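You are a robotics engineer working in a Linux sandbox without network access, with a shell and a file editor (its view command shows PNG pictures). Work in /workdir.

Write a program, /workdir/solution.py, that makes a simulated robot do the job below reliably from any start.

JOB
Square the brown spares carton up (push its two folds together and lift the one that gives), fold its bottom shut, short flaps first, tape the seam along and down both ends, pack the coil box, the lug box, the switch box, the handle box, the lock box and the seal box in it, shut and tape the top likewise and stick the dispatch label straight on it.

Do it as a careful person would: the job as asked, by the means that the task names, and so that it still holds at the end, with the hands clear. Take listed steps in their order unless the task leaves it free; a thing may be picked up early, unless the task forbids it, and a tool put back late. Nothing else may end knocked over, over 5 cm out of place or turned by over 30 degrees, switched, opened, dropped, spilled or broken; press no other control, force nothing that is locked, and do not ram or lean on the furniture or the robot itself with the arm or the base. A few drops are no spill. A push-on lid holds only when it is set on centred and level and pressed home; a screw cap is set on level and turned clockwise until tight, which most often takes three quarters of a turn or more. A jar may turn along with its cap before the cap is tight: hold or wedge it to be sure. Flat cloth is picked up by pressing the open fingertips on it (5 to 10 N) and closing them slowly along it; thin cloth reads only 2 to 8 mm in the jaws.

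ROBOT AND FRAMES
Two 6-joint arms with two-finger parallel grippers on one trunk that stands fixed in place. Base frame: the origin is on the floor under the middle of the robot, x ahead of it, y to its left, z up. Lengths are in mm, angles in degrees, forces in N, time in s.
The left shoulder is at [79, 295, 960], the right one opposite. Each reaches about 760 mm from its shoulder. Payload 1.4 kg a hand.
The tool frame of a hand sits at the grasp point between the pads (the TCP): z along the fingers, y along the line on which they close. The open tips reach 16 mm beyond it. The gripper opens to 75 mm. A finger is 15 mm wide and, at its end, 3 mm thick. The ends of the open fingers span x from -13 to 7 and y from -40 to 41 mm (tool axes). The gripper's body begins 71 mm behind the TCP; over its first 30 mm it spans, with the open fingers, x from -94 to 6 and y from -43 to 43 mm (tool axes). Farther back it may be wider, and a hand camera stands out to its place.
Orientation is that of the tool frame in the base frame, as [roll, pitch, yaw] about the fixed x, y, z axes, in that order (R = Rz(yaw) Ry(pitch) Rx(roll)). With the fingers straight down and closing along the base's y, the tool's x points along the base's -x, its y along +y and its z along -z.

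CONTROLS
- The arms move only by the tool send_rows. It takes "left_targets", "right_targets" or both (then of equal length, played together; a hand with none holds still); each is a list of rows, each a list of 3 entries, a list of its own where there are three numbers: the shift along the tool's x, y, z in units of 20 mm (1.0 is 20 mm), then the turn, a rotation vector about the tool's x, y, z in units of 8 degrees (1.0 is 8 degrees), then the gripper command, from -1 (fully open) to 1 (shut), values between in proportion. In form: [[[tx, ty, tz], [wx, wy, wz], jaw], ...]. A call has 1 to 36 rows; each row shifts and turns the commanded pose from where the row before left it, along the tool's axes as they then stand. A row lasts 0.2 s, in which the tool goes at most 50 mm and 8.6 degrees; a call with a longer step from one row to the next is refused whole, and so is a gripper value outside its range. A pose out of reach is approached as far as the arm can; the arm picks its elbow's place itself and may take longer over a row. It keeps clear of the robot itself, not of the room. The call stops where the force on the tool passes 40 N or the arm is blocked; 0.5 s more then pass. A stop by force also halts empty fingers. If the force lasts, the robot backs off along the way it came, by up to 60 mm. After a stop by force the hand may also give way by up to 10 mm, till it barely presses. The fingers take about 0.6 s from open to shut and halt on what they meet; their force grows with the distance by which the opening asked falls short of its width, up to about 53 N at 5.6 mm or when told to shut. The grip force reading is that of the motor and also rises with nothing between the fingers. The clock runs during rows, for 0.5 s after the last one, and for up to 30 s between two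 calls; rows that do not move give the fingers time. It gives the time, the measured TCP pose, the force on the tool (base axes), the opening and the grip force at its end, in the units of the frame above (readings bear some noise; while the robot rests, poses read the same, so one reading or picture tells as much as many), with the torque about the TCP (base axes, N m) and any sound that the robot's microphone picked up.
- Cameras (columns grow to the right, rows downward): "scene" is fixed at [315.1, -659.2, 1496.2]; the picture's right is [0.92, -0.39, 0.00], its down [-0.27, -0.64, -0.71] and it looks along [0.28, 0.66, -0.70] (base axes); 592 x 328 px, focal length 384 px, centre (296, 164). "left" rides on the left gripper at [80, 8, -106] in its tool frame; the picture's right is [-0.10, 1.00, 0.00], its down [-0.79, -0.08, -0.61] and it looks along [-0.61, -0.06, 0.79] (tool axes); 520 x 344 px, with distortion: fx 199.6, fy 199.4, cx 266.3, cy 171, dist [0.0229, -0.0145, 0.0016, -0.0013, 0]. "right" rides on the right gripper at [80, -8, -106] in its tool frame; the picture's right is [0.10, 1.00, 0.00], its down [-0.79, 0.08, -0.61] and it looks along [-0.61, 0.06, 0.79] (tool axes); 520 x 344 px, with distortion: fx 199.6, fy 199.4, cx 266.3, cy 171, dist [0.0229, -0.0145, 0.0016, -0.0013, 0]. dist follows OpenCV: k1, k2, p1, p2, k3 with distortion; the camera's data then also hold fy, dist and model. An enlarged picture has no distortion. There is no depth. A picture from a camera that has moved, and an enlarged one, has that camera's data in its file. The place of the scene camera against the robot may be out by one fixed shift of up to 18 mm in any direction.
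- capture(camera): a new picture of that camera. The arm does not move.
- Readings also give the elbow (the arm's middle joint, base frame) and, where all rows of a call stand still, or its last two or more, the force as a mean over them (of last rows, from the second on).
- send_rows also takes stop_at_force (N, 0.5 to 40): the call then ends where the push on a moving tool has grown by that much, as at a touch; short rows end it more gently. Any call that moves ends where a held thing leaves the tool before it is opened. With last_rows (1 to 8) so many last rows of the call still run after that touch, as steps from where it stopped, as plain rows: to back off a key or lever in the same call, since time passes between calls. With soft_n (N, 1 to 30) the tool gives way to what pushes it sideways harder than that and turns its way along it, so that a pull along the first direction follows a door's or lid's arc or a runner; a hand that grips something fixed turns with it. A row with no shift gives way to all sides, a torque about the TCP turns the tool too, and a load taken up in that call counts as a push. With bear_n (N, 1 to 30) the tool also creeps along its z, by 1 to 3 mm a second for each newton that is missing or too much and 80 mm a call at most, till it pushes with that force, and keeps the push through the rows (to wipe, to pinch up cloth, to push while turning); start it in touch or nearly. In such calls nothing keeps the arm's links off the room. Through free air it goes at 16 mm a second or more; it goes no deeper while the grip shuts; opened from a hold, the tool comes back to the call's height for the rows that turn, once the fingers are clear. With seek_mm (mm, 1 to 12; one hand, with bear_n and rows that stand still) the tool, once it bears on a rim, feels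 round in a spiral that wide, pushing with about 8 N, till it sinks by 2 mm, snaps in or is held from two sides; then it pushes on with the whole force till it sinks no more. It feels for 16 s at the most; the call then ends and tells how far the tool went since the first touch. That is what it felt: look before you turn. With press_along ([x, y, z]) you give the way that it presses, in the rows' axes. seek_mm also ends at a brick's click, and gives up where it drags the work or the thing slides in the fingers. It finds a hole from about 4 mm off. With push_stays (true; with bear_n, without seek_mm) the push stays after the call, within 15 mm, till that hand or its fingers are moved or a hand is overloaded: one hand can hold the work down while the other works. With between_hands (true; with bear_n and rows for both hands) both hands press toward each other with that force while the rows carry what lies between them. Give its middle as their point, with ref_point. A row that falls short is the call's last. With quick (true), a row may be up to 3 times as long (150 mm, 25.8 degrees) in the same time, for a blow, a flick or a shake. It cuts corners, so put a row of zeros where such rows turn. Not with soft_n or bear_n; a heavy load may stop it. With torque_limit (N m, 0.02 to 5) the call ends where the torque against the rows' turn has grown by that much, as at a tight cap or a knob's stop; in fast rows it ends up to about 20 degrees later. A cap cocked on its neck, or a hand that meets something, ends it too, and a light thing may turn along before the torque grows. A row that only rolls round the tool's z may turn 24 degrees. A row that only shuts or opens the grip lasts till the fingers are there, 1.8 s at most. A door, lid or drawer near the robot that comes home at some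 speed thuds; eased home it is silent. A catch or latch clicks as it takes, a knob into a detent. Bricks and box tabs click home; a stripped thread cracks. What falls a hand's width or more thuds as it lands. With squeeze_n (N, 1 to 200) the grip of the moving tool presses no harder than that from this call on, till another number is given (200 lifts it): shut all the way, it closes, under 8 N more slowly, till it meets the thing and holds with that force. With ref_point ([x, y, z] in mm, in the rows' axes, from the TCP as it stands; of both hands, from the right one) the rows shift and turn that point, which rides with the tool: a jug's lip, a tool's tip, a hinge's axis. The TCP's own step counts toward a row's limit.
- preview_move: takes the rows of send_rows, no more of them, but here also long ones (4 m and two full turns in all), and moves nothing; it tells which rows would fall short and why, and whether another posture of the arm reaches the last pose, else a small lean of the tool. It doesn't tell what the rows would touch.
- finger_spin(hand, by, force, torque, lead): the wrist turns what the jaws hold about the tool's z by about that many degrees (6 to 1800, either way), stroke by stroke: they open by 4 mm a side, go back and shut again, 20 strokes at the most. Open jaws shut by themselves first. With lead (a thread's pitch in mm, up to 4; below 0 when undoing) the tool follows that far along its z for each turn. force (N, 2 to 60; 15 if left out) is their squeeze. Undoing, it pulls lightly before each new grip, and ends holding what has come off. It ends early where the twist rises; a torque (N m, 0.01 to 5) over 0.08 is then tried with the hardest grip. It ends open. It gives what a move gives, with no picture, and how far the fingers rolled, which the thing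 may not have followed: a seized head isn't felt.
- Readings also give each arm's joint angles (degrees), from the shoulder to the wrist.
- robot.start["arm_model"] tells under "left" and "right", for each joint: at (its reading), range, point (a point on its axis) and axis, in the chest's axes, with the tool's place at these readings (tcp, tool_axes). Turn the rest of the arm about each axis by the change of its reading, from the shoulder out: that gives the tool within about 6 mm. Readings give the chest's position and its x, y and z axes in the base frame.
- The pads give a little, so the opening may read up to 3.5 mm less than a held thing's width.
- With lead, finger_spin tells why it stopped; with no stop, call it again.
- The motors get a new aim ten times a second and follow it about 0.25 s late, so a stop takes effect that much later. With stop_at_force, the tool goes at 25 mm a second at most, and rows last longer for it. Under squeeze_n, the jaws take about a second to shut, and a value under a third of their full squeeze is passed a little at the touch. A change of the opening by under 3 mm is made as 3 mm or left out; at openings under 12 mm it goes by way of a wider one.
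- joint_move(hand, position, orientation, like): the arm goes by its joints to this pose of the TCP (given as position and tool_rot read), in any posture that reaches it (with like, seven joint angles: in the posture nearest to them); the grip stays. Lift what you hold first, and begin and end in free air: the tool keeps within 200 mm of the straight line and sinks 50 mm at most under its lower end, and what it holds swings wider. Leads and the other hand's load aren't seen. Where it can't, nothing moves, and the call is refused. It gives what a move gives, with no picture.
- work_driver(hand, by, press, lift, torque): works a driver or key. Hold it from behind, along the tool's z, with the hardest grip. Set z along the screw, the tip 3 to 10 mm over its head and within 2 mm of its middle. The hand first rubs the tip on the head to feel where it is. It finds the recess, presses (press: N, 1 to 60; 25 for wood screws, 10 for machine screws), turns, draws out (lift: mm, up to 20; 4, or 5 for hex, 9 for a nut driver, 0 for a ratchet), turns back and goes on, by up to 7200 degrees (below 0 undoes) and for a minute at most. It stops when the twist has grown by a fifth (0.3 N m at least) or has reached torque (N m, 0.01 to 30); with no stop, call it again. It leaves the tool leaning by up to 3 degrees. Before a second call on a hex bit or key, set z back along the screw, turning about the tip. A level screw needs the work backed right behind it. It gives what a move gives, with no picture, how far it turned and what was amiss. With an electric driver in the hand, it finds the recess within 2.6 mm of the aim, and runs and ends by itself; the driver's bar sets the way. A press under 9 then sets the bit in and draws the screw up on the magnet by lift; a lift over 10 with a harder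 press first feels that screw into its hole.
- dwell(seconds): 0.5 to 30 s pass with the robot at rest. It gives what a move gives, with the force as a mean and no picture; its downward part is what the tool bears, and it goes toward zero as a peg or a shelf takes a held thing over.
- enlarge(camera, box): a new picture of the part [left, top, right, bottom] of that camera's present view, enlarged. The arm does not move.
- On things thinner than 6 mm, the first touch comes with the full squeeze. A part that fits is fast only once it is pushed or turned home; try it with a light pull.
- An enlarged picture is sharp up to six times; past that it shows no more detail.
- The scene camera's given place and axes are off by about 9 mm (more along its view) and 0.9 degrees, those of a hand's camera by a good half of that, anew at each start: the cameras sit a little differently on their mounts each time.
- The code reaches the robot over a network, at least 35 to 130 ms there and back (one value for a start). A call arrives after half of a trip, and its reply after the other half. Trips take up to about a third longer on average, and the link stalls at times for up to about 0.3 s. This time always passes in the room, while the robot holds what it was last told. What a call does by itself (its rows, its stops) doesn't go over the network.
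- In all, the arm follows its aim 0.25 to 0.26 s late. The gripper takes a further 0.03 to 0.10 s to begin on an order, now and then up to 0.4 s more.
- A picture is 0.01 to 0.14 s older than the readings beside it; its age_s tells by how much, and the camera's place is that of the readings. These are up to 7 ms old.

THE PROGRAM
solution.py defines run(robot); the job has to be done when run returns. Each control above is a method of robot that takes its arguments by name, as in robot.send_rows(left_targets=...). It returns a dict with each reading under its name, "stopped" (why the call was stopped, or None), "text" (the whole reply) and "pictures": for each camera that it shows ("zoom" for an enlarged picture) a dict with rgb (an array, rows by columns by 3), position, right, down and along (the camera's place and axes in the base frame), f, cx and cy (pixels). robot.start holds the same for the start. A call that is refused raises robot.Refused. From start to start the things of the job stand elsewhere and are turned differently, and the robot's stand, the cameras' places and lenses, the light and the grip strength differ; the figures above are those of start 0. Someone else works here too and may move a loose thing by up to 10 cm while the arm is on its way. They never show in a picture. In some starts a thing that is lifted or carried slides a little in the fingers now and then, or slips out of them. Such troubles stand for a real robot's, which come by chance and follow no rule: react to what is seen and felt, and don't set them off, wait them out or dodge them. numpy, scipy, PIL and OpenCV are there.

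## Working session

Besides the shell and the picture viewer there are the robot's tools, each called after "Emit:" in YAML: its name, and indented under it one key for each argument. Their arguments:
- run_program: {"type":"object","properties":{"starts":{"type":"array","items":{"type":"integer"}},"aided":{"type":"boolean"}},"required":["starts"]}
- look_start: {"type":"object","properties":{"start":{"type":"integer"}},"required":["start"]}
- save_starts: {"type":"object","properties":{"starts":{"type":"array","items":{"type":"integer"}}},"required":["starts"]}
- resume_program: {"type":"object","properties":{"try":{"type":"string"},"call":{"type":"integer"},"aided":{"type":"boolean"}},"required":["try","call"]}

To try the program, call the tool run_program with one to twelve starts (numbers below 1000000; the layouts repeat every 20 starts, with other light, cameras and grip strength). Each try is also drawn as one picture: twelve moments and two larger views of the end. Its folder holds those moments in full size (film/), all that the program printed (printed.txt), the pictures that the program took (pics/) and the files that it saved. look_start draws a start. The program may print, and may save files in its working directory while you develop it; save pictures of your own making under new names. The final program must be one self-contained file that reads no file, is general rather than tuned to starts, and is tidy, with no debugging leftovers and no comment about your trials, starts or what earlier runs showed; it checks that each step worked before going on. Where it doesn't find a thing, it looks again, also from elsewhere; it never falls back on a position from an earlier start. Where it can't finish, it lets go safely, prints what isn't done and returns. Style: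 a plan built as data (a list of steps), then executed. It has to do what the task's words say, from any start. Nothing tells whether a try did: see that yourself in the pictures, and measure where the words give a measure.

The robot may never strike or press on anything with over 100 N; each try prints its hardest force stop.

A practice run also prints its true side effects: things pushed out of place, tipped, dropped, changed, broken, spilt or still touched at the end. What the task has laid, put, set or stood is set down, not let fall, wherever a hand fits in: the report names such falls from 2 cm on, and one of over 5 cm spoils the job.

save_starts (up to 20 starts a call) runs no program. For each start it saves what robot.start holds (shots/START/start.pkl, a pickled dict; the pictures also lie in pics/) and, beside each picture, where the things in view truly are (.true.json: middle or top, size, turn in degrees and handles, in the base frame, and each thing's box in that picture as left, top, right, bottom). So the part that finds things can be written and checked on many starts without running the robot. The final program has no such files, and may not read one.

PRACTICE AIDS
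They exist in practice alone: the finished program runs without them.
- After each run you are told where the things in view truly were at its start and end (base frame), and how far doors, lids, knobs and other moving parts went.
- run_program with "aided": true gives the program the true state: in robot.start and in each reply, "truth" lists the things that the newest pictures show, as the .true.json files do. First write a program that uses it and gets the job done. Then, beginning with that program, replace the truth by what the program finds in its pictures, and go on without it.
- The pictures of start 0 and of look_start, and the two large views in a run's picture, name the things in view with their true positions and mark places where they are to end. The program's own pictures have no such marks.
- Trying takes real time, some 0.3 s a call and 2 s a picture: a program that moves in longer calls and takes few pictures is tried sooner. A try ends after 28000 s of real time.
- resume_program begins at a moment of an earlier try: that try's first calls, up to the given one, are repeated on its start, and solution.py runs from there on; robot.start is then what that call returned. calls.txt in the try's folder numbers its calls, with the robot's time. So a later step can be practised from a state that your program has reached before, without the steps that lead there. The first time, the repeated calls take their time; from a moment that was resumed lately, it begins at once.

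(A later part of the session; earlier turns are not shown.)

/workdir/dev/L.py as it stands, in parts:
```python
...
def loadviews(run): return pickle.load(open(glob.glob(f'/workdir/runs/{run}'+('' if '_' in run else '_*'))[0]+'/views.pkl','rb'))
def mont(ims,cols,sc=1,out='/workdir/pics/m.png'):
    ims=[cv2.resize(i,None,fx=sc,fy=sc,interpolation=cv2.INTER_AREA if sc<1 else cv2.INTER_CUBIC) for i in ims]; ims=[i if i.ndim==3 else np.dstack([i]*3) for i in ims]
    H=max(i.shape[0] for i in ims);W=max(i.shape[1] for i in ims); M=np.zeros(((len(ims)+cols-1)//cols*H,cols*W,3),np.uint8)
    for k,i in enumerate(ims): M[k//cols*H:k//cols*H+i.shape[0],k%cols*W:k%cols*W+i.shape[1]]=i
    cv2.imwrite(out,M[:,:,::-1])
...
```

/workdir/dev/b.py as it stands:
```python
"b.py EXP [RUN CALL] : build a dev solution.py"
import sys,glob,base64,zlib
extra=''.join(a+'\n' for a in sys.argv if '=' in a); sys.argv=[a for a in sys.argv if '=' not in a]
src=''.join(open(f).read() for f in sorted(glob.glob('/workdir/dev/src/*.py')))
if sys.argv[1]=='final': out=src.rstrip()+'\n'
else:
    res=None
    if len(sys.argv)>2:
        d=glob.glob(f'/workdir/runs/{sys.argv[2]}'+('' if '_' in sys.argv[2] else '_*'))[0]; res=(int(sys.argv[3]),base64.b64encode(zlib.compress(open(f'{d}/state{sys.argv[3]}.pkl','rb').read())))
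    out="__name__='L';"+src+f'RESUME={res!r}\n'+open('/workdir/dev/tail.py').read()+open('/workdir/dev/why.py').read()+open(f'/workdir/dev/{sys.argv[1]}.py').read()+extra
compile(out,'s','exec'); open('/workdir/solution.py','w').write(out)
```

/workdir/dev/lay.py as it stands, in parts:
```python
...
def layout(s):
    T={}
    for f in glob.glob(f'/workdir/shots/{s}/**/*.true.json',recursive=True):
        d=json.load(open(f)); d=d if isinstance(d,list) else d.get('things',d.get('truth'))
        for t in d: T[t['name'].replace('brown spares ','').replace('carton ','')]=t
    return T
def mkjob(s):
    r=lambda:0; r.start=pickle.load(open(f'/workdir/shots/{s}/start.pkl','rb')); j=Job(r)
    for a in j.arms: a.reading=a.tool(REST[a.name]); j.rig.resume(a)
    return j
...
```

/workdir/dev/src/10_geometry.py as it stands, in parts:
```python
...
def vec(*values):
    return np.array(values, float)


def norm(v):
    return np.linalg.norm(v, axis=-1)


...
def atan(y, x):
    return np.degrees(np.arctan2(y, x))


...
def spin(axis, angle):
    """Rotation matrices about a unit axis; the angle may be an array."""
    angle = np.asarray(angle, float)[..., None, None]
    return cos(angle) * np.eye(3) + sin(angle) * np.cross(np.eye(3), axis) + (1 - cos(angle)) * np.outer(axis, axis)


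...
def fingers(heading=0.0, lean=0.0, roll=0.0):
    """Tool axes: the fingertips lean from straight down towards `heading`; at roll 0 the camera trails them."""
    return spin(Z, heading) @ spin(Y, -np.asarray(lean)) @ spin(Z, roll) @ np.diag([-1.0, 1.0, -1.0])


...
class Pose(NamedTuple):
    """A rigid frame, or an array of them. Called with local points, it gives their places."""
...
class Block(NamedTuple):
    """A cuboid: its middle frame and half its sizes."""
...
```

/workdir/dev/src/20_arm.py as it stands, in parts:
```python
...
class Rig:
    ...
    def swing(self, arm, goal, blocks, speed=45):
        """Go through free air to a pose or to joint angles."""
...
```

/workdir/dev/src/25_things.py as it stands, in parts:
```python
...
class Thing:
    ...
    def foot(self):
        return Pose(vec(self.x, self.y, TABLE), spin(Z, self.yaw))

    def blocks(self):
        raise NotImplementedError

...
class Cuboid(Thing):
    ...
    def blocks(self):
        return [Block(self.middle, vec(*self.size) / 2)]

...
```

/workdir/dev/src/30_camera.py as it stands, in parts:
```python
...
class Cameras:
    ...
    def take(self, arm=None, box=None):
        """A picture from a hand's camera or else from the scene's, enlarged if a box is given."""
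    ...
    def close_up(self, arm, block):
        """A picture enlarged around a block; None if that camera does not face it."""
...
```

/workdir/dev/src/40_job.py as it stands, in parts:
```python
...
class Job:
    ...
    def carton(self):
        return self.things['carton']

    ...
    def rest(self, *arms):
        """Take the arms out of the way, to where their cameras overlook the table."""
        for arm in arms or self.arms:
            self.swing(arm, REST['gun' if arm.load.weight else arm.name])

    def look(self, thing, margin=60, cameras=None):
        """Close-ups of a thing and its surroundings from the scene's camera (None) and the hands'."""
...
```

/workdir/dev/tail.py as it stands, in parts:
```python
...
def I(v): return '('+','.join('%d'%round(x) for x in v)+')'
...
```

View /workdir/runs/059_start0/film.png

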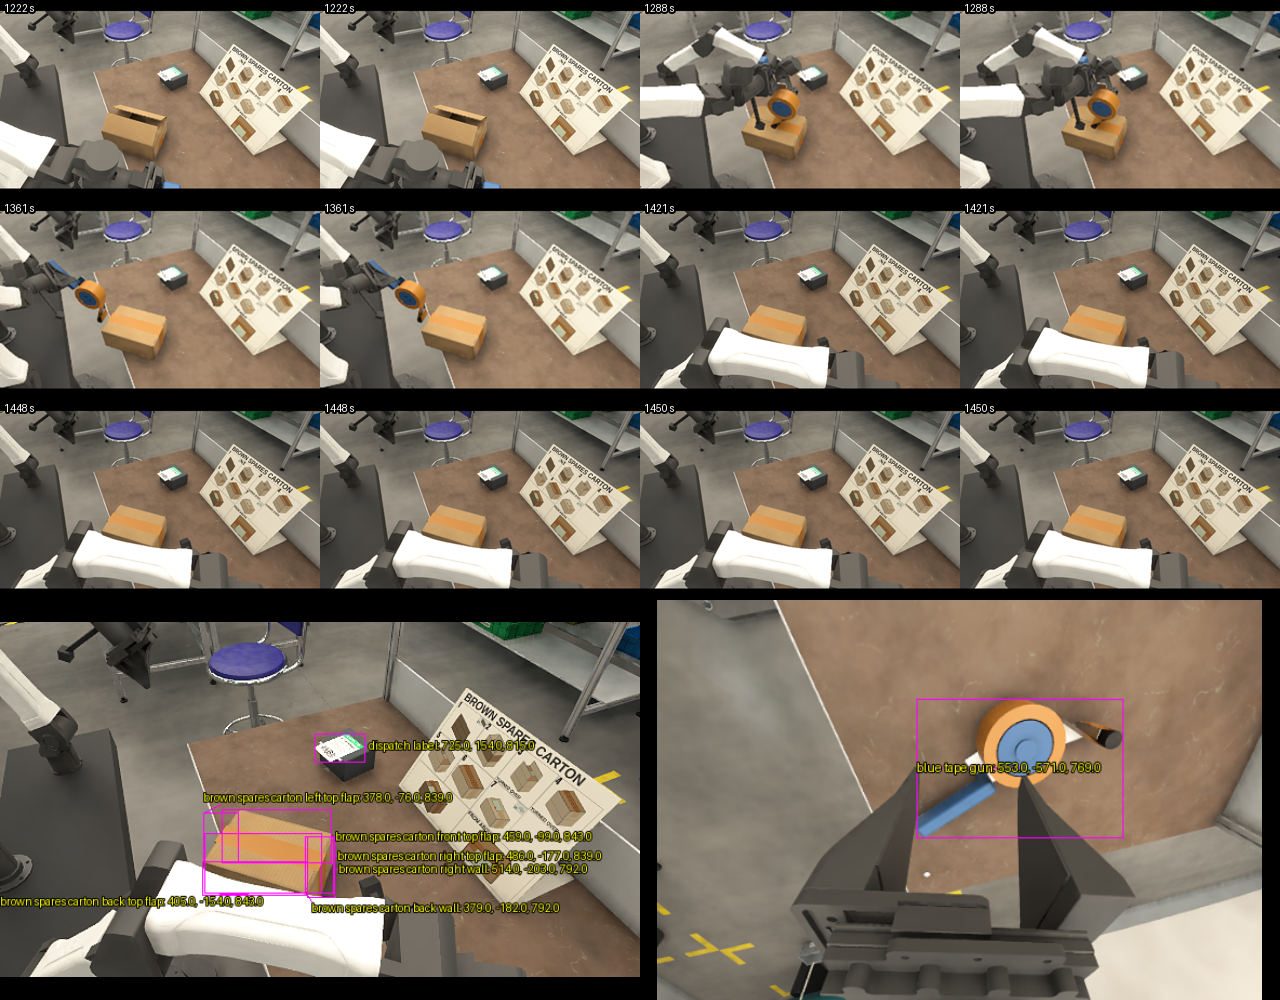

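```bash
cd /workdir/dev; sed -n 300,330p src/20_arm.py; sed -n 1,18p src/25_things.py; cat src/30_camera.py src/35_finding.py; ls ../runs/059_start0/ ../runs/059_start0/film ../pics
```

```text
                near_ends = np.minimum(at_start + 0.5 * abs(path - start).max(axis=1),
                                       at_goal + 0.5 * abs(path - goal).max(axis=1))
                if (room(path) >= np.minimum(wanted, near_ends - 4)).all():
                    return path
        raise Trouble(f'no free way for the {arm.name} arm')

    def swing(self, arm, goal, blocks, speed=45):
        """Go through free air to a pose or to joint angles."""
        goal = arm.solve(goal) if isinstance(goal, Pose) else goal
        if arm.margin(goal) < -1:
            raise Trouble(f'a place is out of reach of the {arm.name} hand')
        if abs(goal - arm.solve(arm.aim.pose)).max() < 0.1:
            return
        arm.trim = np.zeros(6)
        commands = {arm: [arm.command]}
        poses = [arm.command_for(Aim(arm.tool(q))) for q in self.route(arm, goal, blocks)]
        for pose, following in zip(poses, poses[1:]):
            if (commands[arm][-1].distance(following) > ROW_LIMIT * speed / 48).any():
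                self.append_rows(commands, {arm: pose})
        self.append_rows(commands, {arm: poses[-1]})
        arm.aim = Aim(arm.tool(goal))
        self.send({arm: commands[arm][1:] + poses[-1:]})


# ------------------------------------------------------------------------------------------------------ things

LENGTH, WIDTH, BOARD, FLAP, SLOT = 220.0, 150.0, 3.5, 76.0, 2.5    # the carton; length and width are inner ones
LONG_HINGE, SHORT_HINGE = 50.5, 47.0                              # from the carton's middle to the flaps' creases
WALLS = ('front', 'right', 'back', 'left')
BOXES = {'coil': ('yellow', (52, 70, 38)), 'lug': ('green', (46, 66, 34)), 'switch': ('blue', (40, 58, 30)),
         'handle': ('red', (36, 74, 28)), 'lock': ('orange', (42, 50, 26)), 'seal': ('purple', (34, 48, 24))}
LABEL_SIZE = vec(76, 114, 1)
FEEDER_SIZE = vec(120, 118, 75)
ROLL_RADIUS, ROLLER_RADIUS, TAPE_WIDTH = 53.0, 12.0, 48.0
ROLLER = vec(104, -60, 0)    # in the tape gun's frame, whose origin is the middle of the roll


@dataclass(frozen=True)
class Thing:
    """Something that stands on the table."""
    x: float = 0.0
    y: float = 0.0
# ----------------------------------------------------------------------------------------------------- cameras

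TABLE_COLOUR = vec(1.225, 1, 0.818)
# Ranges of hue and saturation after the white balance, and of brightness as a share of the table's.
COLOURS = {'table': ((12, 31), (0.24, 0.42), (0.3, 1.6)), 'carton': ((31, 44), (0.37, 0.66), (0.25, 9)),
           'red': ((-15, 14), (0.42, 1), (0.3, 9)), 'orange': ((17, 36), (0.56, 1), (0.3, 9)),
           'yellow': ((42, 66), (0.42, 1), (0.4, 9)), 'green': ((110, 165), (0.25, 1), (0.25, 9)),
           'blue': ((200, 235), (0.3, 1), (0.35, 9)), 'purple': ((258, 310), (0.22, 1), (0.3, 9)),
           'tape': ((17, 35), (0.46, 1), (0.3, 9)), 'shade': ((25, 46), (0.3, 0.66), (0.1, 1.25)),
           'pale': ((-45, 315), (0, 0.22), (0.95, 9)), 'dark': ((-45, 315), (0, 0.24), (0, 0.8))}


def camera_pose(picture):
    """A picture's camera as the robot gives it: x to the right, y downward, z along the view."""
    left, _, right = np.linalg.svd(np.column_stack([picture['right'], picture['down'], picture['along']]))
    return Pose(vec(*picture['position']), left @ right)


class View:
    """An undistorted picture with the true pose of its camera and the postures of the arms at that moment."""

    def __init__(self, picture, arm, motors):
        self.arm, self.motors = arm, motors
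        self.told = self.pose = camera_pose(picture)
        self.focal = vec(picture['f'], picture.get('fy', picture['f']))
        self.centre = vec(picture['cx'], picture['cy']) - 0.5
        self.rgb = np.ascontiguousarray(picture['rgb'], np.uint8)
        self.shape = self.rgb.shape[:2]
        if picture.get('dist') is not None:
            lens = np.array([[self.focal[0], 0, self.centre[0]], [0, self.focal[1], self.centre[1]], [0, 0, 1]])
            maps = cv2.initUndistortRectifyMap(lens, vec(*picture['dist']), None, lens, self.shape[::-1], cv2.CV_32F)
            self.rgb = cv2.remap(self.rgb, *maps, cv2.INTER_CUBIC, borderMode=cv2.BORDER_REPLICATE)
        self.gaps = {each: each.gap for each in motors}
        self.free = self.hsv = None

    def project(self, points):
        local = self.pose.local(points)
        return local[..., :2] / np.maximum(local[..., 2:], 5) * self.focal + self.centre

    def rays(self, pixels):
        """Unit directions through pixels, in the camera's axes."""
        flat = (pixels - self.centre) / self.focal
        return unit(np.concatenate([flat, np.ones_like(flat[..., :1])], axis=-1))

    def at_height(self, pixels, z):
        rays = self.rays(pixels) @ self.pose.R.T
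        return self.pose.p + rays * (z - self.pose.p[2]) / np.minimum(rays[..., 2:], -1e-3)

    def sample(self, image, points):
        """The values of an image at the places where a two-dimensional array of points shows; 0 outside it."""
        pixels = np.clip(self.project(points), -9, 9999).astype(np.float32)
        return cv2.remap(image.astype(np.float32), pixels, None, cv2.INTER_LINEAR)

    def mask_arms(self):
        """Work out which pixels no arm can be hiding."""
        hidden = np.zeros(self.shape, np.uint8)
        turns = np.arange(0, 360, 30)[:, None]
        for arm, motor in self.motors.items():
            q = arm.true_joints(motor)
            finger_backs = arm.balls(q, self.gaps[arm] + 28, Load())[FINGER_ENDS:-LINKS - len(HAND_BALLS)]
            for *centre, radius in (*arm.balls(q, self.gaps[arm]), *finger_backs):
                radius += 4 if arm is self.arm else 12
                if self.pose.local(vec(*centre))[2] > radius:
                    sight = unit(centre - self.pose.p)
                    across = unit(np.cross(sight, self.pose.R[:, 0]))
                    rim = centre + radius * (cos(turns) * across + sin(turns) * np.cross(sight, across))
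                    cv2.fillConvexPoly(hidden, self.project(rim).round().astype(np.int32), 1)
        self.free = hidden == 0

    def table_pixels(self):
        """The colours of pixels that show the bare table."""
        points = np.stack(grid(np.arange(300, 800, 8), np.arange(-800, 500, 8), [TABLE]), axis=-1)[None]
        colours = self.sample(self.rgb, points)[self.sample(self.free, points) > 0.99] + 1
        return colours[norm(np.log(colours / colours[:, 1:2] / TABLE_COLOUR)) < 0.13]

    def balance(self, gains):
        """Take the camera's colour cast and exposure out of the picture."""
        table = self.table_pixels()
        level = np.median(table[:, 0]) if len(table) > 60 else 0.9 * np.median(self.rgb.max(axis=2)[self.free])
        self.hsv = cv2.cvtColor(cv2.GaussianBlur(np.float32(self.rgb * gains / level), (0, 0), 0.6), cv2.COLOR_RGB2HSV)
        self.hsv[..., 0] = (self.hsv[..., 0] + 45) % 360 - 45

    def mask(self, colours):
        """1 where a pixel has one of the named colours and no arm hides it."""
        masks = [cv2.inRange(self.hsv, *np.float32(COLOURS[colour]).T.copy()) for colour in colours.split()]
        return np.float32(np.any(masks, axis=0) & self.free)


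class Cameras:
    """Takes pictures and keeps what is known about the cameras."""

    def __init__(self, rig):
        self.rig = rig
        self.scene_error = Pose()
        self.gains = {}
        pictures = rig.robot.start['pictures']
        self.lenses = {arm: View(pictures[arm.name if arm else 'scene'], arm, {}) for arm in (None, *rig.arms)}
        for arm in rig.arms:
            arm.mount = arm.reading.inverse() @ self.lenses[arm].told

    def pose(self, arm):
        return arm.pose @ arm.mount if arm else self.lenses[None].told @ self.scene_error

    def take(self, arm=None, box=None):
        """A picture from a hand's camera or else from the scene's, enlarged if a box is given."""
        camera, robot = arm.name if arm else 'scene', self.rig.robot
        if box is None:
            picture = robot.capture(camera=camera)['pictures'][camera]
        else:
            picture = robot.enlarge(camera=camera, box=[float(edge) for edge in box])['pictures']['zoom']
        view = View(picture, arm, {each: each.motor for each in self.rig.arms})
        view.pose = self.pose(arm)
        view.mask_arms()
        view.balance(self.gains.get(arm, 1))
        return view

    def close_up(self, arm, block):
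        """A picture enlarged around a block; None if that camera does not face it."""
        lens = self.lenses[arm]
        lens.pose, size = self.pose(arm), vec(*lens.shape[::-1])
        if (abs(lens.project(block.pose.p) / size - 0.5) > 0.52).any():
            return None
        pixels = np.clip(lens.project(block.corners()), 0, size)
        half = size / 2 * np.clip((np.ptp(pixels, axis=0) / size).max(), 0.2, 1)
        if half[0] > 0.45 * size[0]:
            return self.take(arm)
        middle = np.clip((pixels.min(axis=0) + pixels.max(axis=0)) / 2, half, size - half)
        return self.take(arm, (*middle - half, *middle + half))

    def find_casts(self, views):
        """Set each camera's white balance by the table's colour."""
        for arm in {view.arm for view in views}:
            table = np.concatenate([view.table_pixels() for view in views if view.arm is arm])
            if len(table) < 200:
                raise Trouble('the table is not in view')
            self.gains[arm] = TABLE_COLOUR / np.median(table / table[:, 1:2], axis=0)
        for view in views:
            view.balance(self.gains[view.arm])


# ----------------------------------------------------------------------------------------------- finding things

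CELL = 4.0
MAP_X, MAP_Y = np.meshgrid(np.arange(150, 1000, CELL), np.arange(-1100, 750, CELL), indexing='ij')


def colour_map(views, colours, height=0.0, screen=None):
    """For each cell of a level map, the share of the views that see it, past any screen, in one of the named colours."""
    points = np.stack([MAP_X, MAP_Y, np.full_like(MAP_X, TABLE + height)], axis=-1)
    coloured, seen = 0, 0.5
    for view in views:
        clear = ~screen.hides(points, view.pose.p) if screen else 1
        coloured = coloured + clear * view.sample(view.mask(colours), points)
        seen = seen + clear * view.sample(view.free, points)
    return coloured / seen


def smoothed(chart, size):
    return cv2.GaussianBlur(np.float32(chart), (0, 0), size / CELL)


def peak(chart):
    """The place and the value of a map's highest cell."""
    cell = chart.argmax()
    return MAP_X.flat[cell], MAP_Y.flat[cell], chart.flat[cell]


def silhouette(view, solids):
    """Convex solids drawn in a view: the mask, and the part of the picture that it covers."""
    outlines = [view.project(solid) for solid in solids if (view.pose.local(solid)[:, 2] > 5).all()]
    every = np.concatenate(outlines or [np.zeros((1, 2))])
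    low = np.clip(every.min(axis=0).astype(int), 0, np.array(view.shape[::-1]) - 1)
    high = np.clip(every.max(axis=0).astype(int) + 2, low + 1, view.shape[::-1])
    mask = np.zeros((high - low)[::-1], np.uint8)
    for outline in outlines:
        cv2.fillConvexPoly(mask, cv2.convexHull(np.int32((outline - low) * 16)), 1, cv2.LINE_8, 4)
    return mask, (slice(low[1], high[1]), slice(low[0], high[0]))


def hulls(mask):
    """A mask with each of its patches made convex."""
    patches = cv2.morphologyEx(cv2.medianBlur(np.uint8(mask), 3), cv2.MORPH_CLOSE, np.ones((7, 7)))
    for contour in cv2.findContours(patches, cv2.RETR_EXTERNAL, cv2.CHAIN_APPROX_SIMPLE)[0]:
        cv2.fillConvexPoly(patches, cv2.convexHull(contour), 1)
    return patches


class Evidence:
    """Pictures in which each pixel speaks for a thing (its own colours and any print within them) or against it."""

    def __init__(self, views, own, against, printed=None):
        self.images = []
        for view in views:
            mask = view.mask(own)
            if printed:
                mask = np.maximum(mask, hulls(mask) * view.mask(printed))
            self.images.append((view, mask - view.mask(against) * (1 - mask)))

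    def covered(self, thing):
        solids = thing.solids()
        for view, image in self.images:
            mask, part = silhouette(view, solids)
            yield image[part][mask > 0]

    def score(self, thing):
        return sum(values.sum() for values in self.covered(thing))

    def support(self, thing):
        """The share of the telling pixels in a thing's silhouette that speak for it."""
        values = np.concatenate(list(self.covered(thing)))
        return (values > 0).sum() / ((values != 0).sum() + 20)

    def fit(self, guesses, rounds=5, **steps):
        """Take the best guess and change the named fields, in ever finer steps, until its silhouette fits."""
        thing = max(guesses, key=self.score)
        best = self.score(thing)
        for scale in 0.5 ** np.arange(rounds):
            for _ in range(8):
                before = best
                for (name, step), sign in itertools.product(steps.items(), (1, -1)):
                    trial = replace(thing, **{name: getattr(thing, name) + sign * scale * step})
                    score = self.score(trial)
                    if score > best:
                        thing, best = trial, score
                if best == before:
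                    break
        return thing


def find_table(views):
    """The x of the table's near edge and the y of its left and right ends."""
    top = colour_map(views, 'table carton') > 0.45
    rows = np.flatnonzero(top.sum(axis=1) * CELL > 500)
    if not len(rows):
        raise Trouble('the table is not in view')
    columns = np.flatnonzero(top[rows[0]:rows[0] + 70].sum(axis=0) * CELL > 60)
    return MAP_X[rows[0], 0] - CELL / 2, MAP_Y[0, columns[-1]], MAP_Y[0, columns[0]]


def find_flat_carton(views):
    x, y, _ = peak(smoothed(colour_map(views, 'carton', 10), 70))
    evidence = Evidence(views, 'carton', 'table pale')
    carton = evidence.fit([Carton(x, y, yaw) for yaw in range(-170, 0, 10)], x=12, y=12, yaw=4)
    if evidence.support(carton) < 0.8:
        raise Trouble('the flat carton is not in view')
    return carton


def find_card(views, edge):
    pale = colour_map(views, 'pale', 10) * (MAP_X > edge + 300)
    foot = pale * np.roll(colour_map(views, 'table carton', 10), 6, axis=0)
    x, y, _ = peak(cv2.blur(np.float32(foot), (int(420 / CELL), 3)))
    return Evidence(views, 'pale', 'table').fit([Card(x - 15, y)], rounds=3, x=8, y=8)


def find_gun(views):
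    ring, core = colour_map(views, 'tape', 53), colour_map(views, 'blue', 53)
    x, y, _ = peak(smoothed(core, 16) * smoothed(ring, 36) * smoothed(ring + core, 30) ** 2)
    evidence = Evidence(views, 'tape blue', 'table')
    gun = evidence.fit([Gun(x, y, yaw) for yaw in range(-180, 180, 6)], x=6, y=6, yaw=3)
    if evidence.support(gun) < 0.8:
        raise Trouble('the tape gun is not in view')
    return gun


def find_feeder(views, edge):
    """The label feeder and the label that it holds out."""
    top = FEEDER_SIZE[2]
    region = (MAP_X > edge + 200) & (MAP_X < edge + 520)
    chart = smoothed(colour_map(views, 'pale', top), 25) * smoothed(colour_map(views, 'green', top), 35)
    x, y, _ = peak(chart * smoothed(colour_map(views, 'dark', top / 2), 35) * region)
    guesses = [Cuboid(x, y, yaw, tuple(LABEL_SIZE), top - 0.5) for yaw in range(-150, -20, 10)]
    evidence = Evidence(views, 'pale green', 'dark table')
    label = evidence.fit(guesses, x=8, y=8, yaw=4)
    if evidence.support(label) < 0.7:
        raise Trouble('the label is not in view')
    guess = Cuboid(*label.foot(26 * Y)[:2], label.yaw, tuple(FEEDER_SIZE))
    return Evidence(views, 'dark', 'table').fit([guess], rounds=3, x=3, y=3), label


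def find_box(views, name, region, raised=0.0, screen=None):
    """A box that lies in a region of the map, on whichever side; None if none is seen."""
    colour, size = BOXES[name]
    x, y, strength = peak(smoothed(colour_map(views, colour, raised + size[2] / 2, screen) * region, 14))
    if strength < 0.08:
        return None
    evidence = Evidence(views, colour, 'shade' if raised else 'table', printed='pale dark')
    fits = []
    for order in ((0, 1, 2), (2, 1, 0), (2, 0, 1)):
        guesses = [Cuboid(x, y, yaw, tuple(size[axis] for axis in order), raised) for yaw in range(-90, 90, 45)]
        fits += [evidence.fit([guess], rounds=2, x=6, y=6, yaw=14) for guess in guesses]
    box = evidence.fit(fits, rounds=3, x=2, y=2, yaw=4)
    return box if evidence.support(box) > 0.6 else None


../pics:
all_a.png
all_b.png
m.png

../runs/059_start0/:
calls.txt
film
film.png
log.pkl
log.txt
pics
printed.txt
solution.py
state776.pkl
state804.pkl
state827.pkl
state852.pkl
state866.pkl
state886.pkl
views.pkl

../runs/059_start0/film:
00_1222s.png
01_1222s.png
02_1288s.png
03_1288s.png
04_1361s.png
05_1361s.png
06_1421s.png
07_1421s.png
08_1448s.png
09_1448s.png
10_1450s.png
11_1450s.png
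```

```bash
cd /workdir/dev; cat lay.py; cat > x_.py <<'E'
from lay import *
for s in range(20):
    T=layout(s); j=mkjob(s)
    l=T['dispatch label'] if isinstance(T,dict) and 'dispatch label' in T else None
    print(s,j.edge,j.left_end,{k:v for k,v in l.items() if k not in('name','box')} if l and s==0 else (l['centre'],l['yaw']), 'card',j.things['card'].x,j.things['card'].y, 'flat',I((j.carton.x,j.carton.y,j.carton.yaw)))
E
python3 x_.py; cat src/60_carton.py
```

```text
from L import *
def layout(s):
    T={}
    for f in glob.glob(f'/workdir/shots/{s}/**/*.true.json',recursive=True):
        d=json.load(open(f)); d=d if isinstance(d,list) else d.get('things',d.get('truth'))
        for t in d: T[t['name'].replace('brown spares ','').replace('carton ','')]=t
    return T
def mkjob(s):
    r=lambda:0; r.start=pickle.load(open(f'/workdir/shots/{s}/start.pkl','rb')); j=Job(r)
    for a in j.arms: a.reading=a.tool(REST[a.name]); j.rig.resume(a)
    return j
if __name__=='__main__':
  ims=[]
  for s in range(20):
    T=layout(s); im=np.full((190,330,3),255,np.uint8)
    px=lambda P:np.int32(np.stack([(500-P[...,1])/4,(950-P[...,0])/4],-1))
    for y in range(-800,500,100): cv2.line(im,tuple(map(int,px(vec(200,y)))),tuple(map(int,px(vec(950,y)))),(120,120,255) if y==0 else (225,225,225))
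    for x in range(200,950,100): cv2.line(im,tuple(map(int,px(vec(x,-820)))),tuple(map(int,px(vec(x,500)))),(120,120,255) if x==400 else (225,225,225))
    for n,t in T.items():
        if n=='carton': c=vec(*t['centre'])+75*spin(Z,t['yaw'])@X; B=Carton(c[0],c[1],t['yaw']).blocks(); col=(210,170,110)
        elif n=='blue tape gun': c=vec(*t['centre'])+spin(Z,t['yaw'])@vec(37.5,9.5,0); B=Gun(c[0],c[1],t['yaw']).blocks(); col=(0,0,255)
        elif n.endswith('box') or 'feeder' in n or 'card' in n: B=[tblock(t)]; col=(200,0,0) if 'box' in n else (60,60,60)
        else: continue
        for b in B: cv2.fillConvexPoly(im,cv2.convexHull(px(b.corners())),col)
    cv2.putText(im,str(s),(300,20),0,.5,(0,0,0)); cv2.rectangle(im,(0,0),(329,189),(0,0,0)); ims.append(im)
  mont(ims,4)
# ------------------------------------------------------------------------------------------ erecting the carton

ACROSS = -90.0      # the carton's yaw for most of the work
CREASE_TIME = 12    # seconds for which a crease is held to make it set
STATIONS = {'site': (0, 0, ACROSS), 'packing': (-20, 80, ACROSS), 'taping': (-20, 20, -41)}    # from the work site


def see_carton(job, guesses=(), **steps):
    """Look at the carton from rest and fit its place and the named angles, from the best first guess on."""
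    job.rest()
    evidence = Evidence(job.look(job.carton, 70), 'carton', 'table pale dark')
    carton = evidence.fit([job.carton, *guesses], x=12, y=12, yaw=4, **steps)
    if evidence.support(carton) < 0.8:
        raise Trouble('the carton is not where it should be')
    job.things['carton'] = carton
    return carton


def choose_flat_place(job):
    """A place near the work site where both hands can get at the flat carton's folds."""
    trial = copy(job)
    trial.things = {name: thing for name, thing in job.things.items() if name not in BOXES}

    def merit(place):
        trial.things['carton'] = place
        ease = min(trial.merit((way for way in opening_ways(trial, 0) if way.arm is arm), ['carton']) for arm in job.arms)
        return ease - norm(vec(place.x, place.y + WIDTH / 2) - job.site) / 200

    return max((Carton(job.edge + x, y, ACROSS) for x in range(80, 190, 25) for y in range(-230, -130, 20)), key=merit)


def slide_ways(start, goal):
    """Ways to draw the flat carton over the table with a fingertip of each hand."""
    feet = [start.foot.towards(goal.foot, share) for share in np.linspace(0, 1, 4)]

    def ways(arm):
        for along, near, lean in itertools.product((60, 100, 140), (-20, -95), (10, 25, 40, 55)):
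            spot = vec(-arm.side * along - 25, near, 2 * BOARD)
            R = start.foot.R.T @ fingers(bearing(arm, start.foot(spot)), lean)
            drag = (goal.foot(spot) - start.foot(spot)) / (norm(goal.foot(spot) - start.foot(spot)) + 5)
            touch, end = (Aim.against(foot(spot), foot.R @ R, -Z, 7) for foot in (feet[0], feet[-1]))
            stroke = [Aim.against(foot(spot), foot.R @ R, -Z, 7, 5.5 * drag) for foot in feet]
            aims = [touch.relaxed().shifted(50 * Z), touch.relaxed(), touch, *stroke, end, end.relaxed(),
                    end.relaxed().shifted(50 * Z)]
            yield Way(arm, aims, cost=lean / 150 - along / 400)
    return ways


def slide_flat(job):
    ways = slide_ways(see_carton(job), job.flat_place)
    pair = needed(job.choose_pair([*ways(job.left), *ways(job.right)], ['carton']), 'slide the carton')
    job.begin(*pair)
    job.follow(pair, 1, speed=14)
    job.things['carton'] = job.flat_place


def flat_in_place(job):
    return see_carton(job).is_near(job.flat_place, 15, 5)


def wedge_ways(job, pushes):
    """Ways for the left fingertips to lie on the table against the left fold and meet some pushes there."""
    carton, inward = job.carton, job.carton.foot.R[:, 0]
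    crease = carton.foot((-WIDTH / 2 * cos(carton.corner) - LENGTH / 2 - 2, 0, 2))
    for toe in (0, 12, 25):
        R = fingers(carton.yaw + toe, 45, 90)
        aims = [Aim.at(crease - 20 * inward + 35 * Z, R), Aim.at(crease - 15 * inward, R), Aim.at(crease, R, -1 * Z)]
        yield Way(job.left, aims + [Aim.at(crease, R, push * inward - (3 + push / 4) * Z) for push in pushes], cost=toe / 100)


def opening_ways(job, force):
    """Ways to hold the left fold while the right one is pushed towards it and lifted.

    The push only opens the carton if it meets the lower layer on the left and the upper one on the right,
    so the right fingers lean back a little.
    """
    carton, along = job.carton, job.carton.foot.R[:, 0]
    stages = [(2, 10), (9, 12), (9, force), (14, 20), (20, 12), (40, 7), (60, 5), (80, 4), (98, 4)]    # angle, push
    if carton.corner > 9:
        stages = [(carton.corner, 1)] + [stage for stage in stages if stage[0] > carton.corner + 5]
    yield from wedge_ways(job, [push for _, push in stages])
    pivot = carton.foot((LENGTH / 2 - WIDTH / 2 * cos(carton.corner)) * X)
    tips = [pivot + (WIDTH * cos(angle) + 5 + 6 * sin(angle)) * along + max(0.85 * WIDTH * sin(angle) - 3, 1) * Z
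            for angle, _ in stages]
    for lean in (0, 10, 20):
        R = spin(along, lean) @ fingers(carton.yaw + 180, -4, -90)
        part = TIP + 9 * min(lean, 1) * X
        aims = [Aim.at(tips[0] + shift, R, part=part) for shift in (20 * along + 35 * Z, 20 * along, ZERO)]
        aims += [Aim.at(tip, R, -push * along, part) for tip, (_, push) in zip(tips, stages)]
        yield Way(job.right, aims, cost=lean / 100)


def open_up(job):
    if job.attempt and job.carton.corner < 9 and not flat_in_place(job):
        slide_flat(job)
        see_carton(job)
    pair = needed(job.choose_pair(opening_ways(job, min(25 + 3 * job.attempt, 32)), ['carton']), 'reach both folds')
    job.begin(*pair)
    job.follow(pair, 1, speed=9)
    job.rig.wait(CREASE_TIME)
    left, right = (way.aims for way in pair)
    aside = right[-3].relaxed().shifted(60 * job.carton.foot.R[:, 0])
    job.rig.move({job.right: [right[-2], right[-3].relaxed(), aside], job.left: [left[2], left[2], left[0]]}, 12)
    job.things['carton'] = job.carton.bent(60)


def opened(job):
    return see_carton(job, [job.carton.bent(corner) for corner in (2, 20, 40, 80)], corner=8).corner > 38


def bending_ways(job, angles):
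    """Ways to lay the side of the right fingers on the raised fold and lead the walls through some angles."""
    carton, along = job.carton, job.carton.foot.R[:, 0]
    pivot = carton.foot((LENGTH / 2 - WIDTH / 2 * cos(carton.corner) + 2, 0, BOARD + 2))
    folds = [pivot + WIDTH * (cos(angle) * along + sin(angle) * Z) for angle in angles]
    pushes = np.interp(angles, (50, 90, 115, 140), (4, 1.5, 0, -1.5))
    for toe in (0, 15, 30):
        R, side = fingers(carton.yaw + toe, 38, 90), vec(-5, 9, -6)
        aims = [Aim.at(fold, R, -5 * Z - push * along, side) for fold, push in zip(folds, pushes)]
        first, last = aims[0].relaxed(), aims[-1].relaxed()
        yield Way(job.right, [first.shifted(25 * (along + Z)), first, *aims[:-1], last, last.shifted(30 * (along + Z))],
                  cost=toe / 100)


def overbend(job):
    """Lean the walls past upright, so that they spring back square."""
    carton = job.carton
    wedge = job.choose(wedge_ways(job, [2]), ['carton']) if carton.corner < 75 else None
    if wedge:
        job.begin(wedge)
        job.follow([wedge], 1)
    angles = [*np.linspace(carton.corner, 92, 3), 115, job.wall_bend, 115, 90]
    scenes = [carton.bent(angle).blocks() for angle in angles[:1] * 2 + angles + angles[-1:]]
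    way = needed(job.choose(bending_ways(job, angles), ['carton'], scenes), 'reach the top of the carton')
    job.begin(way)
    job.follow([way], 1, 5, speed=9)
    job.things['carton'] = carton.bent(90)
    if wedge:
        job.follow([wedge], 0, 1)
        job.rest(job.left)
    job.follow([way], 5, 7, speed=9)
    job.rig.wait(CREASE_TIME)
    job.follow([way], 7, speed=9)


def square(job):
    short = 90 - see_carton(job, corner=6).corner
    job.wall_bend = min(job.wall_bend + short, 152)
    return abs(short) < 4


# ---------------------------------------------------------------------------------- turning and folding the carton

def carry_ways(job, poses):
    """Ways to squeeze the carton's end walls between the edges of two fingertips and take it through some poses."""
    lifts = [ZERO] + [job.carton_weight / 2 * Z] * (len(poses) - 2) + [ZERO]
    for arm, phase, lean, flip in itertools.product(job.arms, range(0, 360, 8), (38, 30, 22), (0, 180)):
        own = spin(X, phase) @ spin(Y, arm.side * lean) @ spin(Z, 90 + flip)
        aims = [Aim.against(pose(-arm.side * (LENGTH / 2 + BOARD) * X), pose.R @ own, arm.side * pose.R[:, 0],
                            3 + job.carton_weight, lift) for pose, lift in zip(poses, lifts)]
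        first, last = aims[0].relaxed(), aims[-1].relaxed()
        before, after = (-arm.side * pose.R[:, 0] for pose in (poses[0], poses[-1]))
        yield Way(arm, [first.shifted(30 * before), first, *aims, last, last.shifted(30 * after)], cost=(38 - lean) / 100)


def carry(job, end, settle=0):
    """Carry the carton just above the table till its middle has the pose `end`.

    It does the last `settle` degrees of a tilt by itself as it is set down.
    """
    carton = job.carton
    start, turned = carton.middle, end @ Pose(R=spin(X, settle))
    aloft = [start.towards(turned, share) for share in np.linspace(0, 1, 6)]
    lows = [min(block.corners()[:, 2].min() for block in carton.blocks(pose)) for pose in aloft]
    aloft = [pose.shifted((TABLE + 18 - low) * Z) for pose, low in zip(aloft, lows)]
    scenes = [carton.blocks(pose) for pose in [start] * 3 + aloft + [end] * 3]
    ways = carry_ways(job, [start, *aloft, turned])
    pair = needed(job.choose_pair(ways, ['carton'], scenes), 'take the carton by its ends')
    job.begin(*pair)
    job.follow(pair, 1, 3, speed=10)
    job.rig.track({way.arm: way.aims[3:-3] for way in pair}, 10, free=np.outer(Z, Z))
    job.follow(pair, -3, speed=10)


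def stand_up(job):
    """Turn the end that faces the robot up."""
    goal = replace(job.carton.moved_to(*job.site, ACROSS), lying=False)
    carry(job, goal.middle, settle=12)
    job.things['carton'] = goal


def standing(job):
    return not see_carton(job, [replace(job.carton, lying=True)], corner=4).lying


def lay_down(job):
    """Tip the taped end away from the robot, so that the open one faces it."""
    goal = Carton(*job.site, ACROSS, 90, lower=90)
    carry(job, goal.middle @ Pose(R=spin(X, 180)), settle=12)
    job.things['carton'] = goal


def lying(job):
    return see_carton(job, [Carton(*job.site, ACROSS, 90, False, 0, 90, 90, 90, 90)]).lying


def at_station(job, station):
    x, y, yaw = STATIONS[station]
    return job.carton.moved_to(job.site[0] + x, job.site[1] + y, yaw)


def lift_over(job, station):
    goal = at_station(job, station)
    carry(job, goal.middle)
    job.things['carton'] = goal


def leading_ways(job, goal, flaps):
    """Ways to pinch an upright flap and lead the carton over the table by it."""
    carton, lift = job.carton, 0.4 * job.carton_weight * Z
    for arm, name, along, heading, lean in itertools.product(job.arms, flaps, (0, -40, 40), (0, 180), (0, 20, 40)):
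        pinch = carton.foot.inverse() @ carton.flap(name, 0) @ Pose(vec(along, 0, FLAP - 14), fingers(heading, lean))
        first, last = Aim(carton.foot @ pinch), Aim(goal.foot @ pinch)
        aims = [Aim(carton.foot.towards(goal.foot, share) @ pinch, lift).shifted(2 * lift) for share in (0, 1 / 3, 2 / 3, 1)]
        yield Way(arm, [first.shifted(55 * Z), first, *aims, last, last.shifted(55 * Z)], 45, abs(along) / 100 + lean / 300)


def lead(job, station, *flaps):
    carton, goal = job.carton, at_station(job, station)
    scenes = [carton.blocks(carton.middle.towards(goal.middle, share)) for share in (0, 0, 0, 1 / 3, 2 / 3, 1, 1, 1)]
    way = needed(job.choose(leading_ways(job, goal, flaps), ['carton'], scenes), 'take the carton by a flap')
    job.begin(way)
    job.follow([way], 1, 2)
    job.rig.grip(way.arm, 0)
    job.rig.track({way.arm: way.aims[2:-1]}, 10)
    job.things['carton'] = goal
    job.rig.grip(way.arm, way.gap)
    job.follow([way], -1)


def arrived(job, station, *_):
    return see_carton(job, [at_station(job, other) for other in STATIONS]).is_near(at_station(job, station), 20, 7)


def fold_ways(job, flaps, angles, torque):
    """Ways to push two opposite flaps over with a fingertip each.

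    The push lags behind the flaps' turn, so that it does not drive the fingertips down to the creases.
    """
    for (arm, name), toe, lean, roll, straighten in itertools.product(
            zip(job.arms, flaps), range(-75, 76, 25), (25, 38, 50, 62), (0, -45, 45, -90, 90), (0, 28)):
        upright = job.carton.flap(name, 0).R
        start, aims = fingers(atan(upright[1, 1], upright[0, 1]) + toe, lean, roll), []
        for angle in angles:
            flap, reach = job.carton.flap(name, angle), np.interp(angle, (30, 90), (63, 55))
            R = spin(upright[:, 0], -straighten * angle / angles[-1]) @ start
            push = job.carton.flap(name, angle - np.interp(angle, (30, 90), (20, 0))).R[:, 1]
            aims.append(Aim.against(flap((0, -BOARD / 2, reach)), R, push, torque * 1000 / reach * (angle > angles[0])))
        clear = aims[0].shifted(-25 * job.carton.flap(name, angles[0]).R[:, 1])
        yield Way(arm, [clear] + aims, cost=abs(toe) / 300 + abs(lean - 50) / 200, note=(toe, lean, roll, straighten))


def fold(job, flaps, angle, torque):
    """Fold two opposite flaps over together and hold them there till their creases have set."""
    angles = np.linspace(min(getattr(job.carton, name) for name in flaps), angle, 6)
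    scenes = [replace(job.carton, **dict.fromkeys(flaps, each)).blocks() for each in (angles[0], *angles)]
    pair = needed(job.choose_pair(fold_ways(job, flaps, angles, torque), ['carton'], scenes), 'reach the flaps')
    job.begin(*pair)
    job.rig.track({way.arm: way.aims[1:] + way.aims[-1:] for way in pair}, 7)
    job.rig.wait(CREASE_TIME)
    springs_to = np.flatnonzero(angles > 0.5 * angle)[0]
    back = {way.arm: [aim.relaxed() for aim in way.aims[-2:springs_to:-1]] for way in pair}
    job.rig.move({arm: aims + [aims[-1].shifted(-45 * aims[-1].pose.R[:, 2])] for arm, aims in back.items()}, 9)
    job.update_carton(**dict.fromkeys(flaps, 0.6 * angle))


def fold_short(job):
    fold(job, ('left', 'right'), 140 if job.packed else 146, 0.27)


def short_folded(job):
    carton = see_carton(job, left=20, right=20)
    return min(carton.left, carton.right) > 60


def fold_long(job):
    fold(job, ('back', 'front'), 90, 0.45)


def long_folded(job):
    carton = see_carton(job, front=16, back=16)
    return min(carton.front, carton.back) > 42

Traceback (most recent call last):
  File "/workdir/dev/x_.py", line 5, in <module>
    print(s,j.edge,j.left_end,{k:v for k,v in l.items() if k not in('name','box')} if l and s==0 else (l['centre'],l['yaw']), 'card',j.things['card'].x,j.things['card'].y, 'flat',I((j.carton.x,j.carton.y,j.carton.yaw)))
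                                                                                                                                     ~~~~~~~~^^^^^^^^
KeyError: 'card'
```

```bash
cd /workdir/dev; cat > x_.py <<'E'
from lay import *
for s in range(20):
    T=layout(s)
    if s==0: print(list(T)); print([t for n,t in T.items() if 'label' in n or 'feeder' in n])
    l=T.get('dispatch label'); c=[t for n,t in T.items() if 'card' in n]; tb=[t for n,t in T.items() if 'table' in n]
    p=vec(*l['centre']); e=p-57*spin(Z,l['yaw'])@Y
    print(s,I(p),l['yaw'],'edge mid',I(e),'r %d bearing %d'%(norm((e-(60,300,0))[:2]),atan(e[1]-300,e[0]-60)),'axis',l['yaw']+90,'| R r %d bearing %d'%(norm((e-(60,-300,0))[:2]),atan(e[1]+300,e[0]-60)), I(T['carton']['centre']))
E
python3 x_.py
```

```text
['carton', 'coil box', 'inside', 'lug box', 'switch box', 'handle box', 'lock box', 'seal box', 'dispatch label', 'front bottom flap', 'left bottom flap', 'back bottom flap', 'left wall', 'back wall', 'left top flap', 'front top flap']
[{'name': 'dispatch label', 'centre': [725.0, 154.0, 815.0], 'size': [76.0, 114.0, 0.0], 'yaw': -79.0, 'tilt': 0, 'foot_top_z': [814.0, 816.0], 'box': [237, 252, 275, 280]}]
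0 (725,154,815) -79.0 edge mid (669,143,815) r 628 bearing -14 axis 11.0 | R r 753 bearing 36 (493,-65,742)
1 (644,-12,815) -64.0 edge mid (593,-37,815) r 630 bearing -32 axis 26.0 | R r 594 bearing 26 (473,-253,742)
2 (691,117,815) -68.0 edge mid (638,96,815) r 613 bearing -19 axis 22.0 | R r 700 bearing 34 (533,-142,742)Traceback (most recent call last):
  File "/workdir/dev/x_.py", line 7, in <module>
    print(s,I(p),l['yaw'],'edge mid',I(e),'r %d bearing %d'%(norm((e-(60,300,0))[:2]),atan(e[1]-300,e[0]-60)),'axis',l['yaw']+90,'| R r %d bearing %d'%(norm((e-(60,-300,0))[:2]),atan(e[1]+300,e[0]-60)), I(T['carton']['centre']))
                                                                                                                                                                                                             ~^^^^^^^^^^
KeyError: 'carton'
```

```bash
cd /workdir/dev; cat > e16.py <<'E'
def experiment(job):
    job.rest()
    job.look(job.things['label'],30,(None,job.left))
    c=job.things['card']
    job.cameras.close_up(None,Block(c.foot@Pose(vec(30,40,45)),vec(40,70,45)))
    job.cameras.close_up(None,c.blocks()[0])
    L=job.things['label'].middle
    for side,lean in ((0,70),):
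        job.left.gap=40
        job.swing(job.left,Pose(L((0,-57-60,25)),fingers(job.things['label'].yaw+90-20,lean)))
        job.cameras.take(job.left); job.look(job.things['label'],30,(None,job.left))
E
python3 b.py e16 059 886
```

```text
(no output)
```

```bash
cd /workdir/dev; sed -i "s/, I(T\['carton'\]\['centre'\]))/)/" x_.py; python3 x_.py | tail -17
```

```text
3 (644,253,815) -85.0 edge mid (587,248,815) r 529 bearing -5 axis 5.0 | R r 760 bearing 46
4 (654,66,815) -95.0 edge mid (597,71,815) r 584 bearing -23 axis -5.0 | R r 652 bearing 34
5 (680,4,815) -60.0 edge mid (631,-25,815) r 656 bearing -29 axis 30.0 | R r 633 bearing 25
6 (695,114,815) -105.0 edge mid (640,129,815) r 604 bearing -16 axis -15.0 | R r 721 bearing 36
7 (590,130,815) -90.0 edge mid (533,130,815) r 502 bearing -19 axis 0.0 | R r 639 bearing 42
8 (620,129,815) -96.0 edge mid (563,135,815) r 529 bearing -18 axis -6.0 | R r 665 bearing 40
9 (563,-22,815) -85.0 edge mid (506,-27,815) r 553 bearing -36 axis 5.0 | R r 523 bearing 31
10 (556,57,815) -76.0 edge mid (501,43,815) r 510 bearing -30 axis 14.0 | R r 558 bearing 37
11 (566,140,815) -77.0 edge mid (510,127,815) r 482 bearing -20 axis 13.0 | R r 620 bearing 43
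12 (728,149,815) -63.0 edge mid (677,123,815) r 642 bearing -15 axis 27.0 | R r 748 bearing 34
13 (604,102,815) -106.0 edge mid (549,118,815) r 522 bearing -20 axis -16.0 | R r 643 bearing 40
14 (651,-3,815) -99.0 edge mid (595,6,815) r 610 bearing -28 axis -9.0 | R r 616 bearing 29
15 (654,73,815) -72.0 edge mid (600,55,815) r 592 bearing -24 axis 18.0 | R r 646 bearing 33
16 (657,107,815) -112.0 edge mid (604,128,815) r 570 bearing -17 axis -22.0 | R r 692 bearing 38
17 (600,205,815) -76.0 edge mid (545,191,815) r 496 bearing -12 axis 14.0 | R r 690 bearing 45
18 (711,37,815) -87.0 edge mid (654,34,815) r 650 bearing -24 axis 3.0 | R r 681 bearing 29
19 (630,122,815) -92.0 edge mid (573,124,815) r 542 bearing -18 axis -2.0 | R r 665 bearing 39
```

Emit:
resume_program:
  try: "059_start0"
  call: 886
  aided: true

```text
start 0: the program ran to its end; ended at 1460 s after 9 calls; force stops 0; side effects: none; picture: runs/060_start0/film.png
truly, at the start (base frame, mm): brown spares carton middle [493.0, -65.0, 742.0], turned -75.0 degrees; coil box middle [620.0, 199.0, 759.0], turned -93.0 degrees; brown spares carton inside top [450.0, -76.0, 818.0], turned -75.0 degrees; lug box middle [615.0, 103.0, 757.0], turned 108.0 degrees; switch box middle [524.0, 132.0, 755.0], turned -177.0 degrees; handle box middle [436.0, 208.0, 754.0], turned -80.0 degrees; lock box middle [573.0, 320.0, 753.0], turned -13.0 degrees; seal box middle [492.0, 302.0, 752.0], turned -3.0 degrees; dispatch label middle [725.0, 154.0, 815.0], turned -79.0 degrees; brown spares carton front bottom flap middle [407.0, -88.0, 742.0], turned to 0.0 degrees (shut 90.0, open 0.0); brown spares carton left bottom flap middle [402.0, -53.0, 748.0], turned to 0.0 degrees (shut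 90.0, open 0.0); brown spares carton back bottom flap middle [445.0, -233.0, 751.0], turned to 0.0 degrees (shut 90.0, open 0.0); brown spares carton left wall middle [484.0, -31.0, 748.0], turned to 2.0 degrees (shut 90.0, open 0.0); brown spares carton back wall middle [531.0, -210.0, 751.0], turned to 178.0 degrees (shut 90.0, open 0.0); brown spares carton left top flap middle [567.0, -10.0, 748.0], turned to 0.0 degrees (shut 90.0, open 0.0); brown spares carton front top flap middle [579.0, -43.0, 742.0], turned to 0.0 degrees (shut 90.0, open 0.0)
truly, at the end (base frame, mm): dispatch label middle [725.0, 154.0, 815.0], turned -79.0 degrees; label feeder middle [751.0, 159.0, 777.0], turned -79.0 degrees; brown spares carton front top flap middle [459.0, -99.0, 843.0], turned to 90.3 degrees (shut 90.0, open 0.0); brown spares carton left top flap middle [378.0, -76.0, 839.0], turned to 90.0 degrees (shut 90.0, open 0.0); brown spares carton left wall middle [351.0, -50.0, 792.0], turned to 90.6 degrees (shut 90.0, open 0.0); brown spares carton right top flap middle [486.0, -177.0, 839.0], turned to 90.0 degrees (shut 90.0, open 0.0); brown spares carton back top flap middle [405.0, -154.0, 843.0], turned to 90.3 degrees (shut 90.0, open 0.0); brown spares carton right wall middle [514.0, -203.0, 792.0], turned to 90.6 degrees (shut 90.0, open 0.0); brown spares carton back wall middle [379.0, -182.0, 792.0], turned to 89.4 degrees (shut 90.0, open 0.0)
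truly, parts that move: brown spares carton front bottom flap turns from 90 (shut) to 0 (open) degrees: 0 at the start, 0 to 0 on the way, 0 at the end; brown spares carton left bottom flap turns from 90 (shut) to 0 (open) degrees: 0 at the start, 0 to 0 on the way, 0 at the end; brown spares carton back bottom flap turns from 90 (shut) to 0 (open) degrees: 0 at the start, 0 to 0 on the way, 0 at the end; brown spares carton left wall turns from 90 (shut) to 0 (open) degrees: 2 at the start, 2 to 90.6 on the way, 90.6 at the end; brown spares carton back wall turns from 90 (shut) to 0 (open) degrees: 178 at the start, 89.4 to 178 on the way, 89.4 at the end; brown spares carton left top flap turns from 90 (shut) to 0 (open) degrees: 0 at the start, 0 to 90 on the way, 90 at the end; brown spares carton front top flap turns from 90 (shut) to 0 (open) degrees: 0 at the start, 0 to 90.3 on the way, 90.3 at the end; brown spares carton back top flap turns from 90 (shut) to 0 (open) degrees: 53.1 at the start, 53.1 to 90.3 on the way, 90.3 at the end
```

```bash
cd /workdir/dev; ./lg; cat > x_.py <<'E'
from L import *
V,T,j=loadviews('060')
mont([v.rgb for v in V],3,.85)
E
python3 x_.py
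```

```text
# /workdir/runs/060_start0
```

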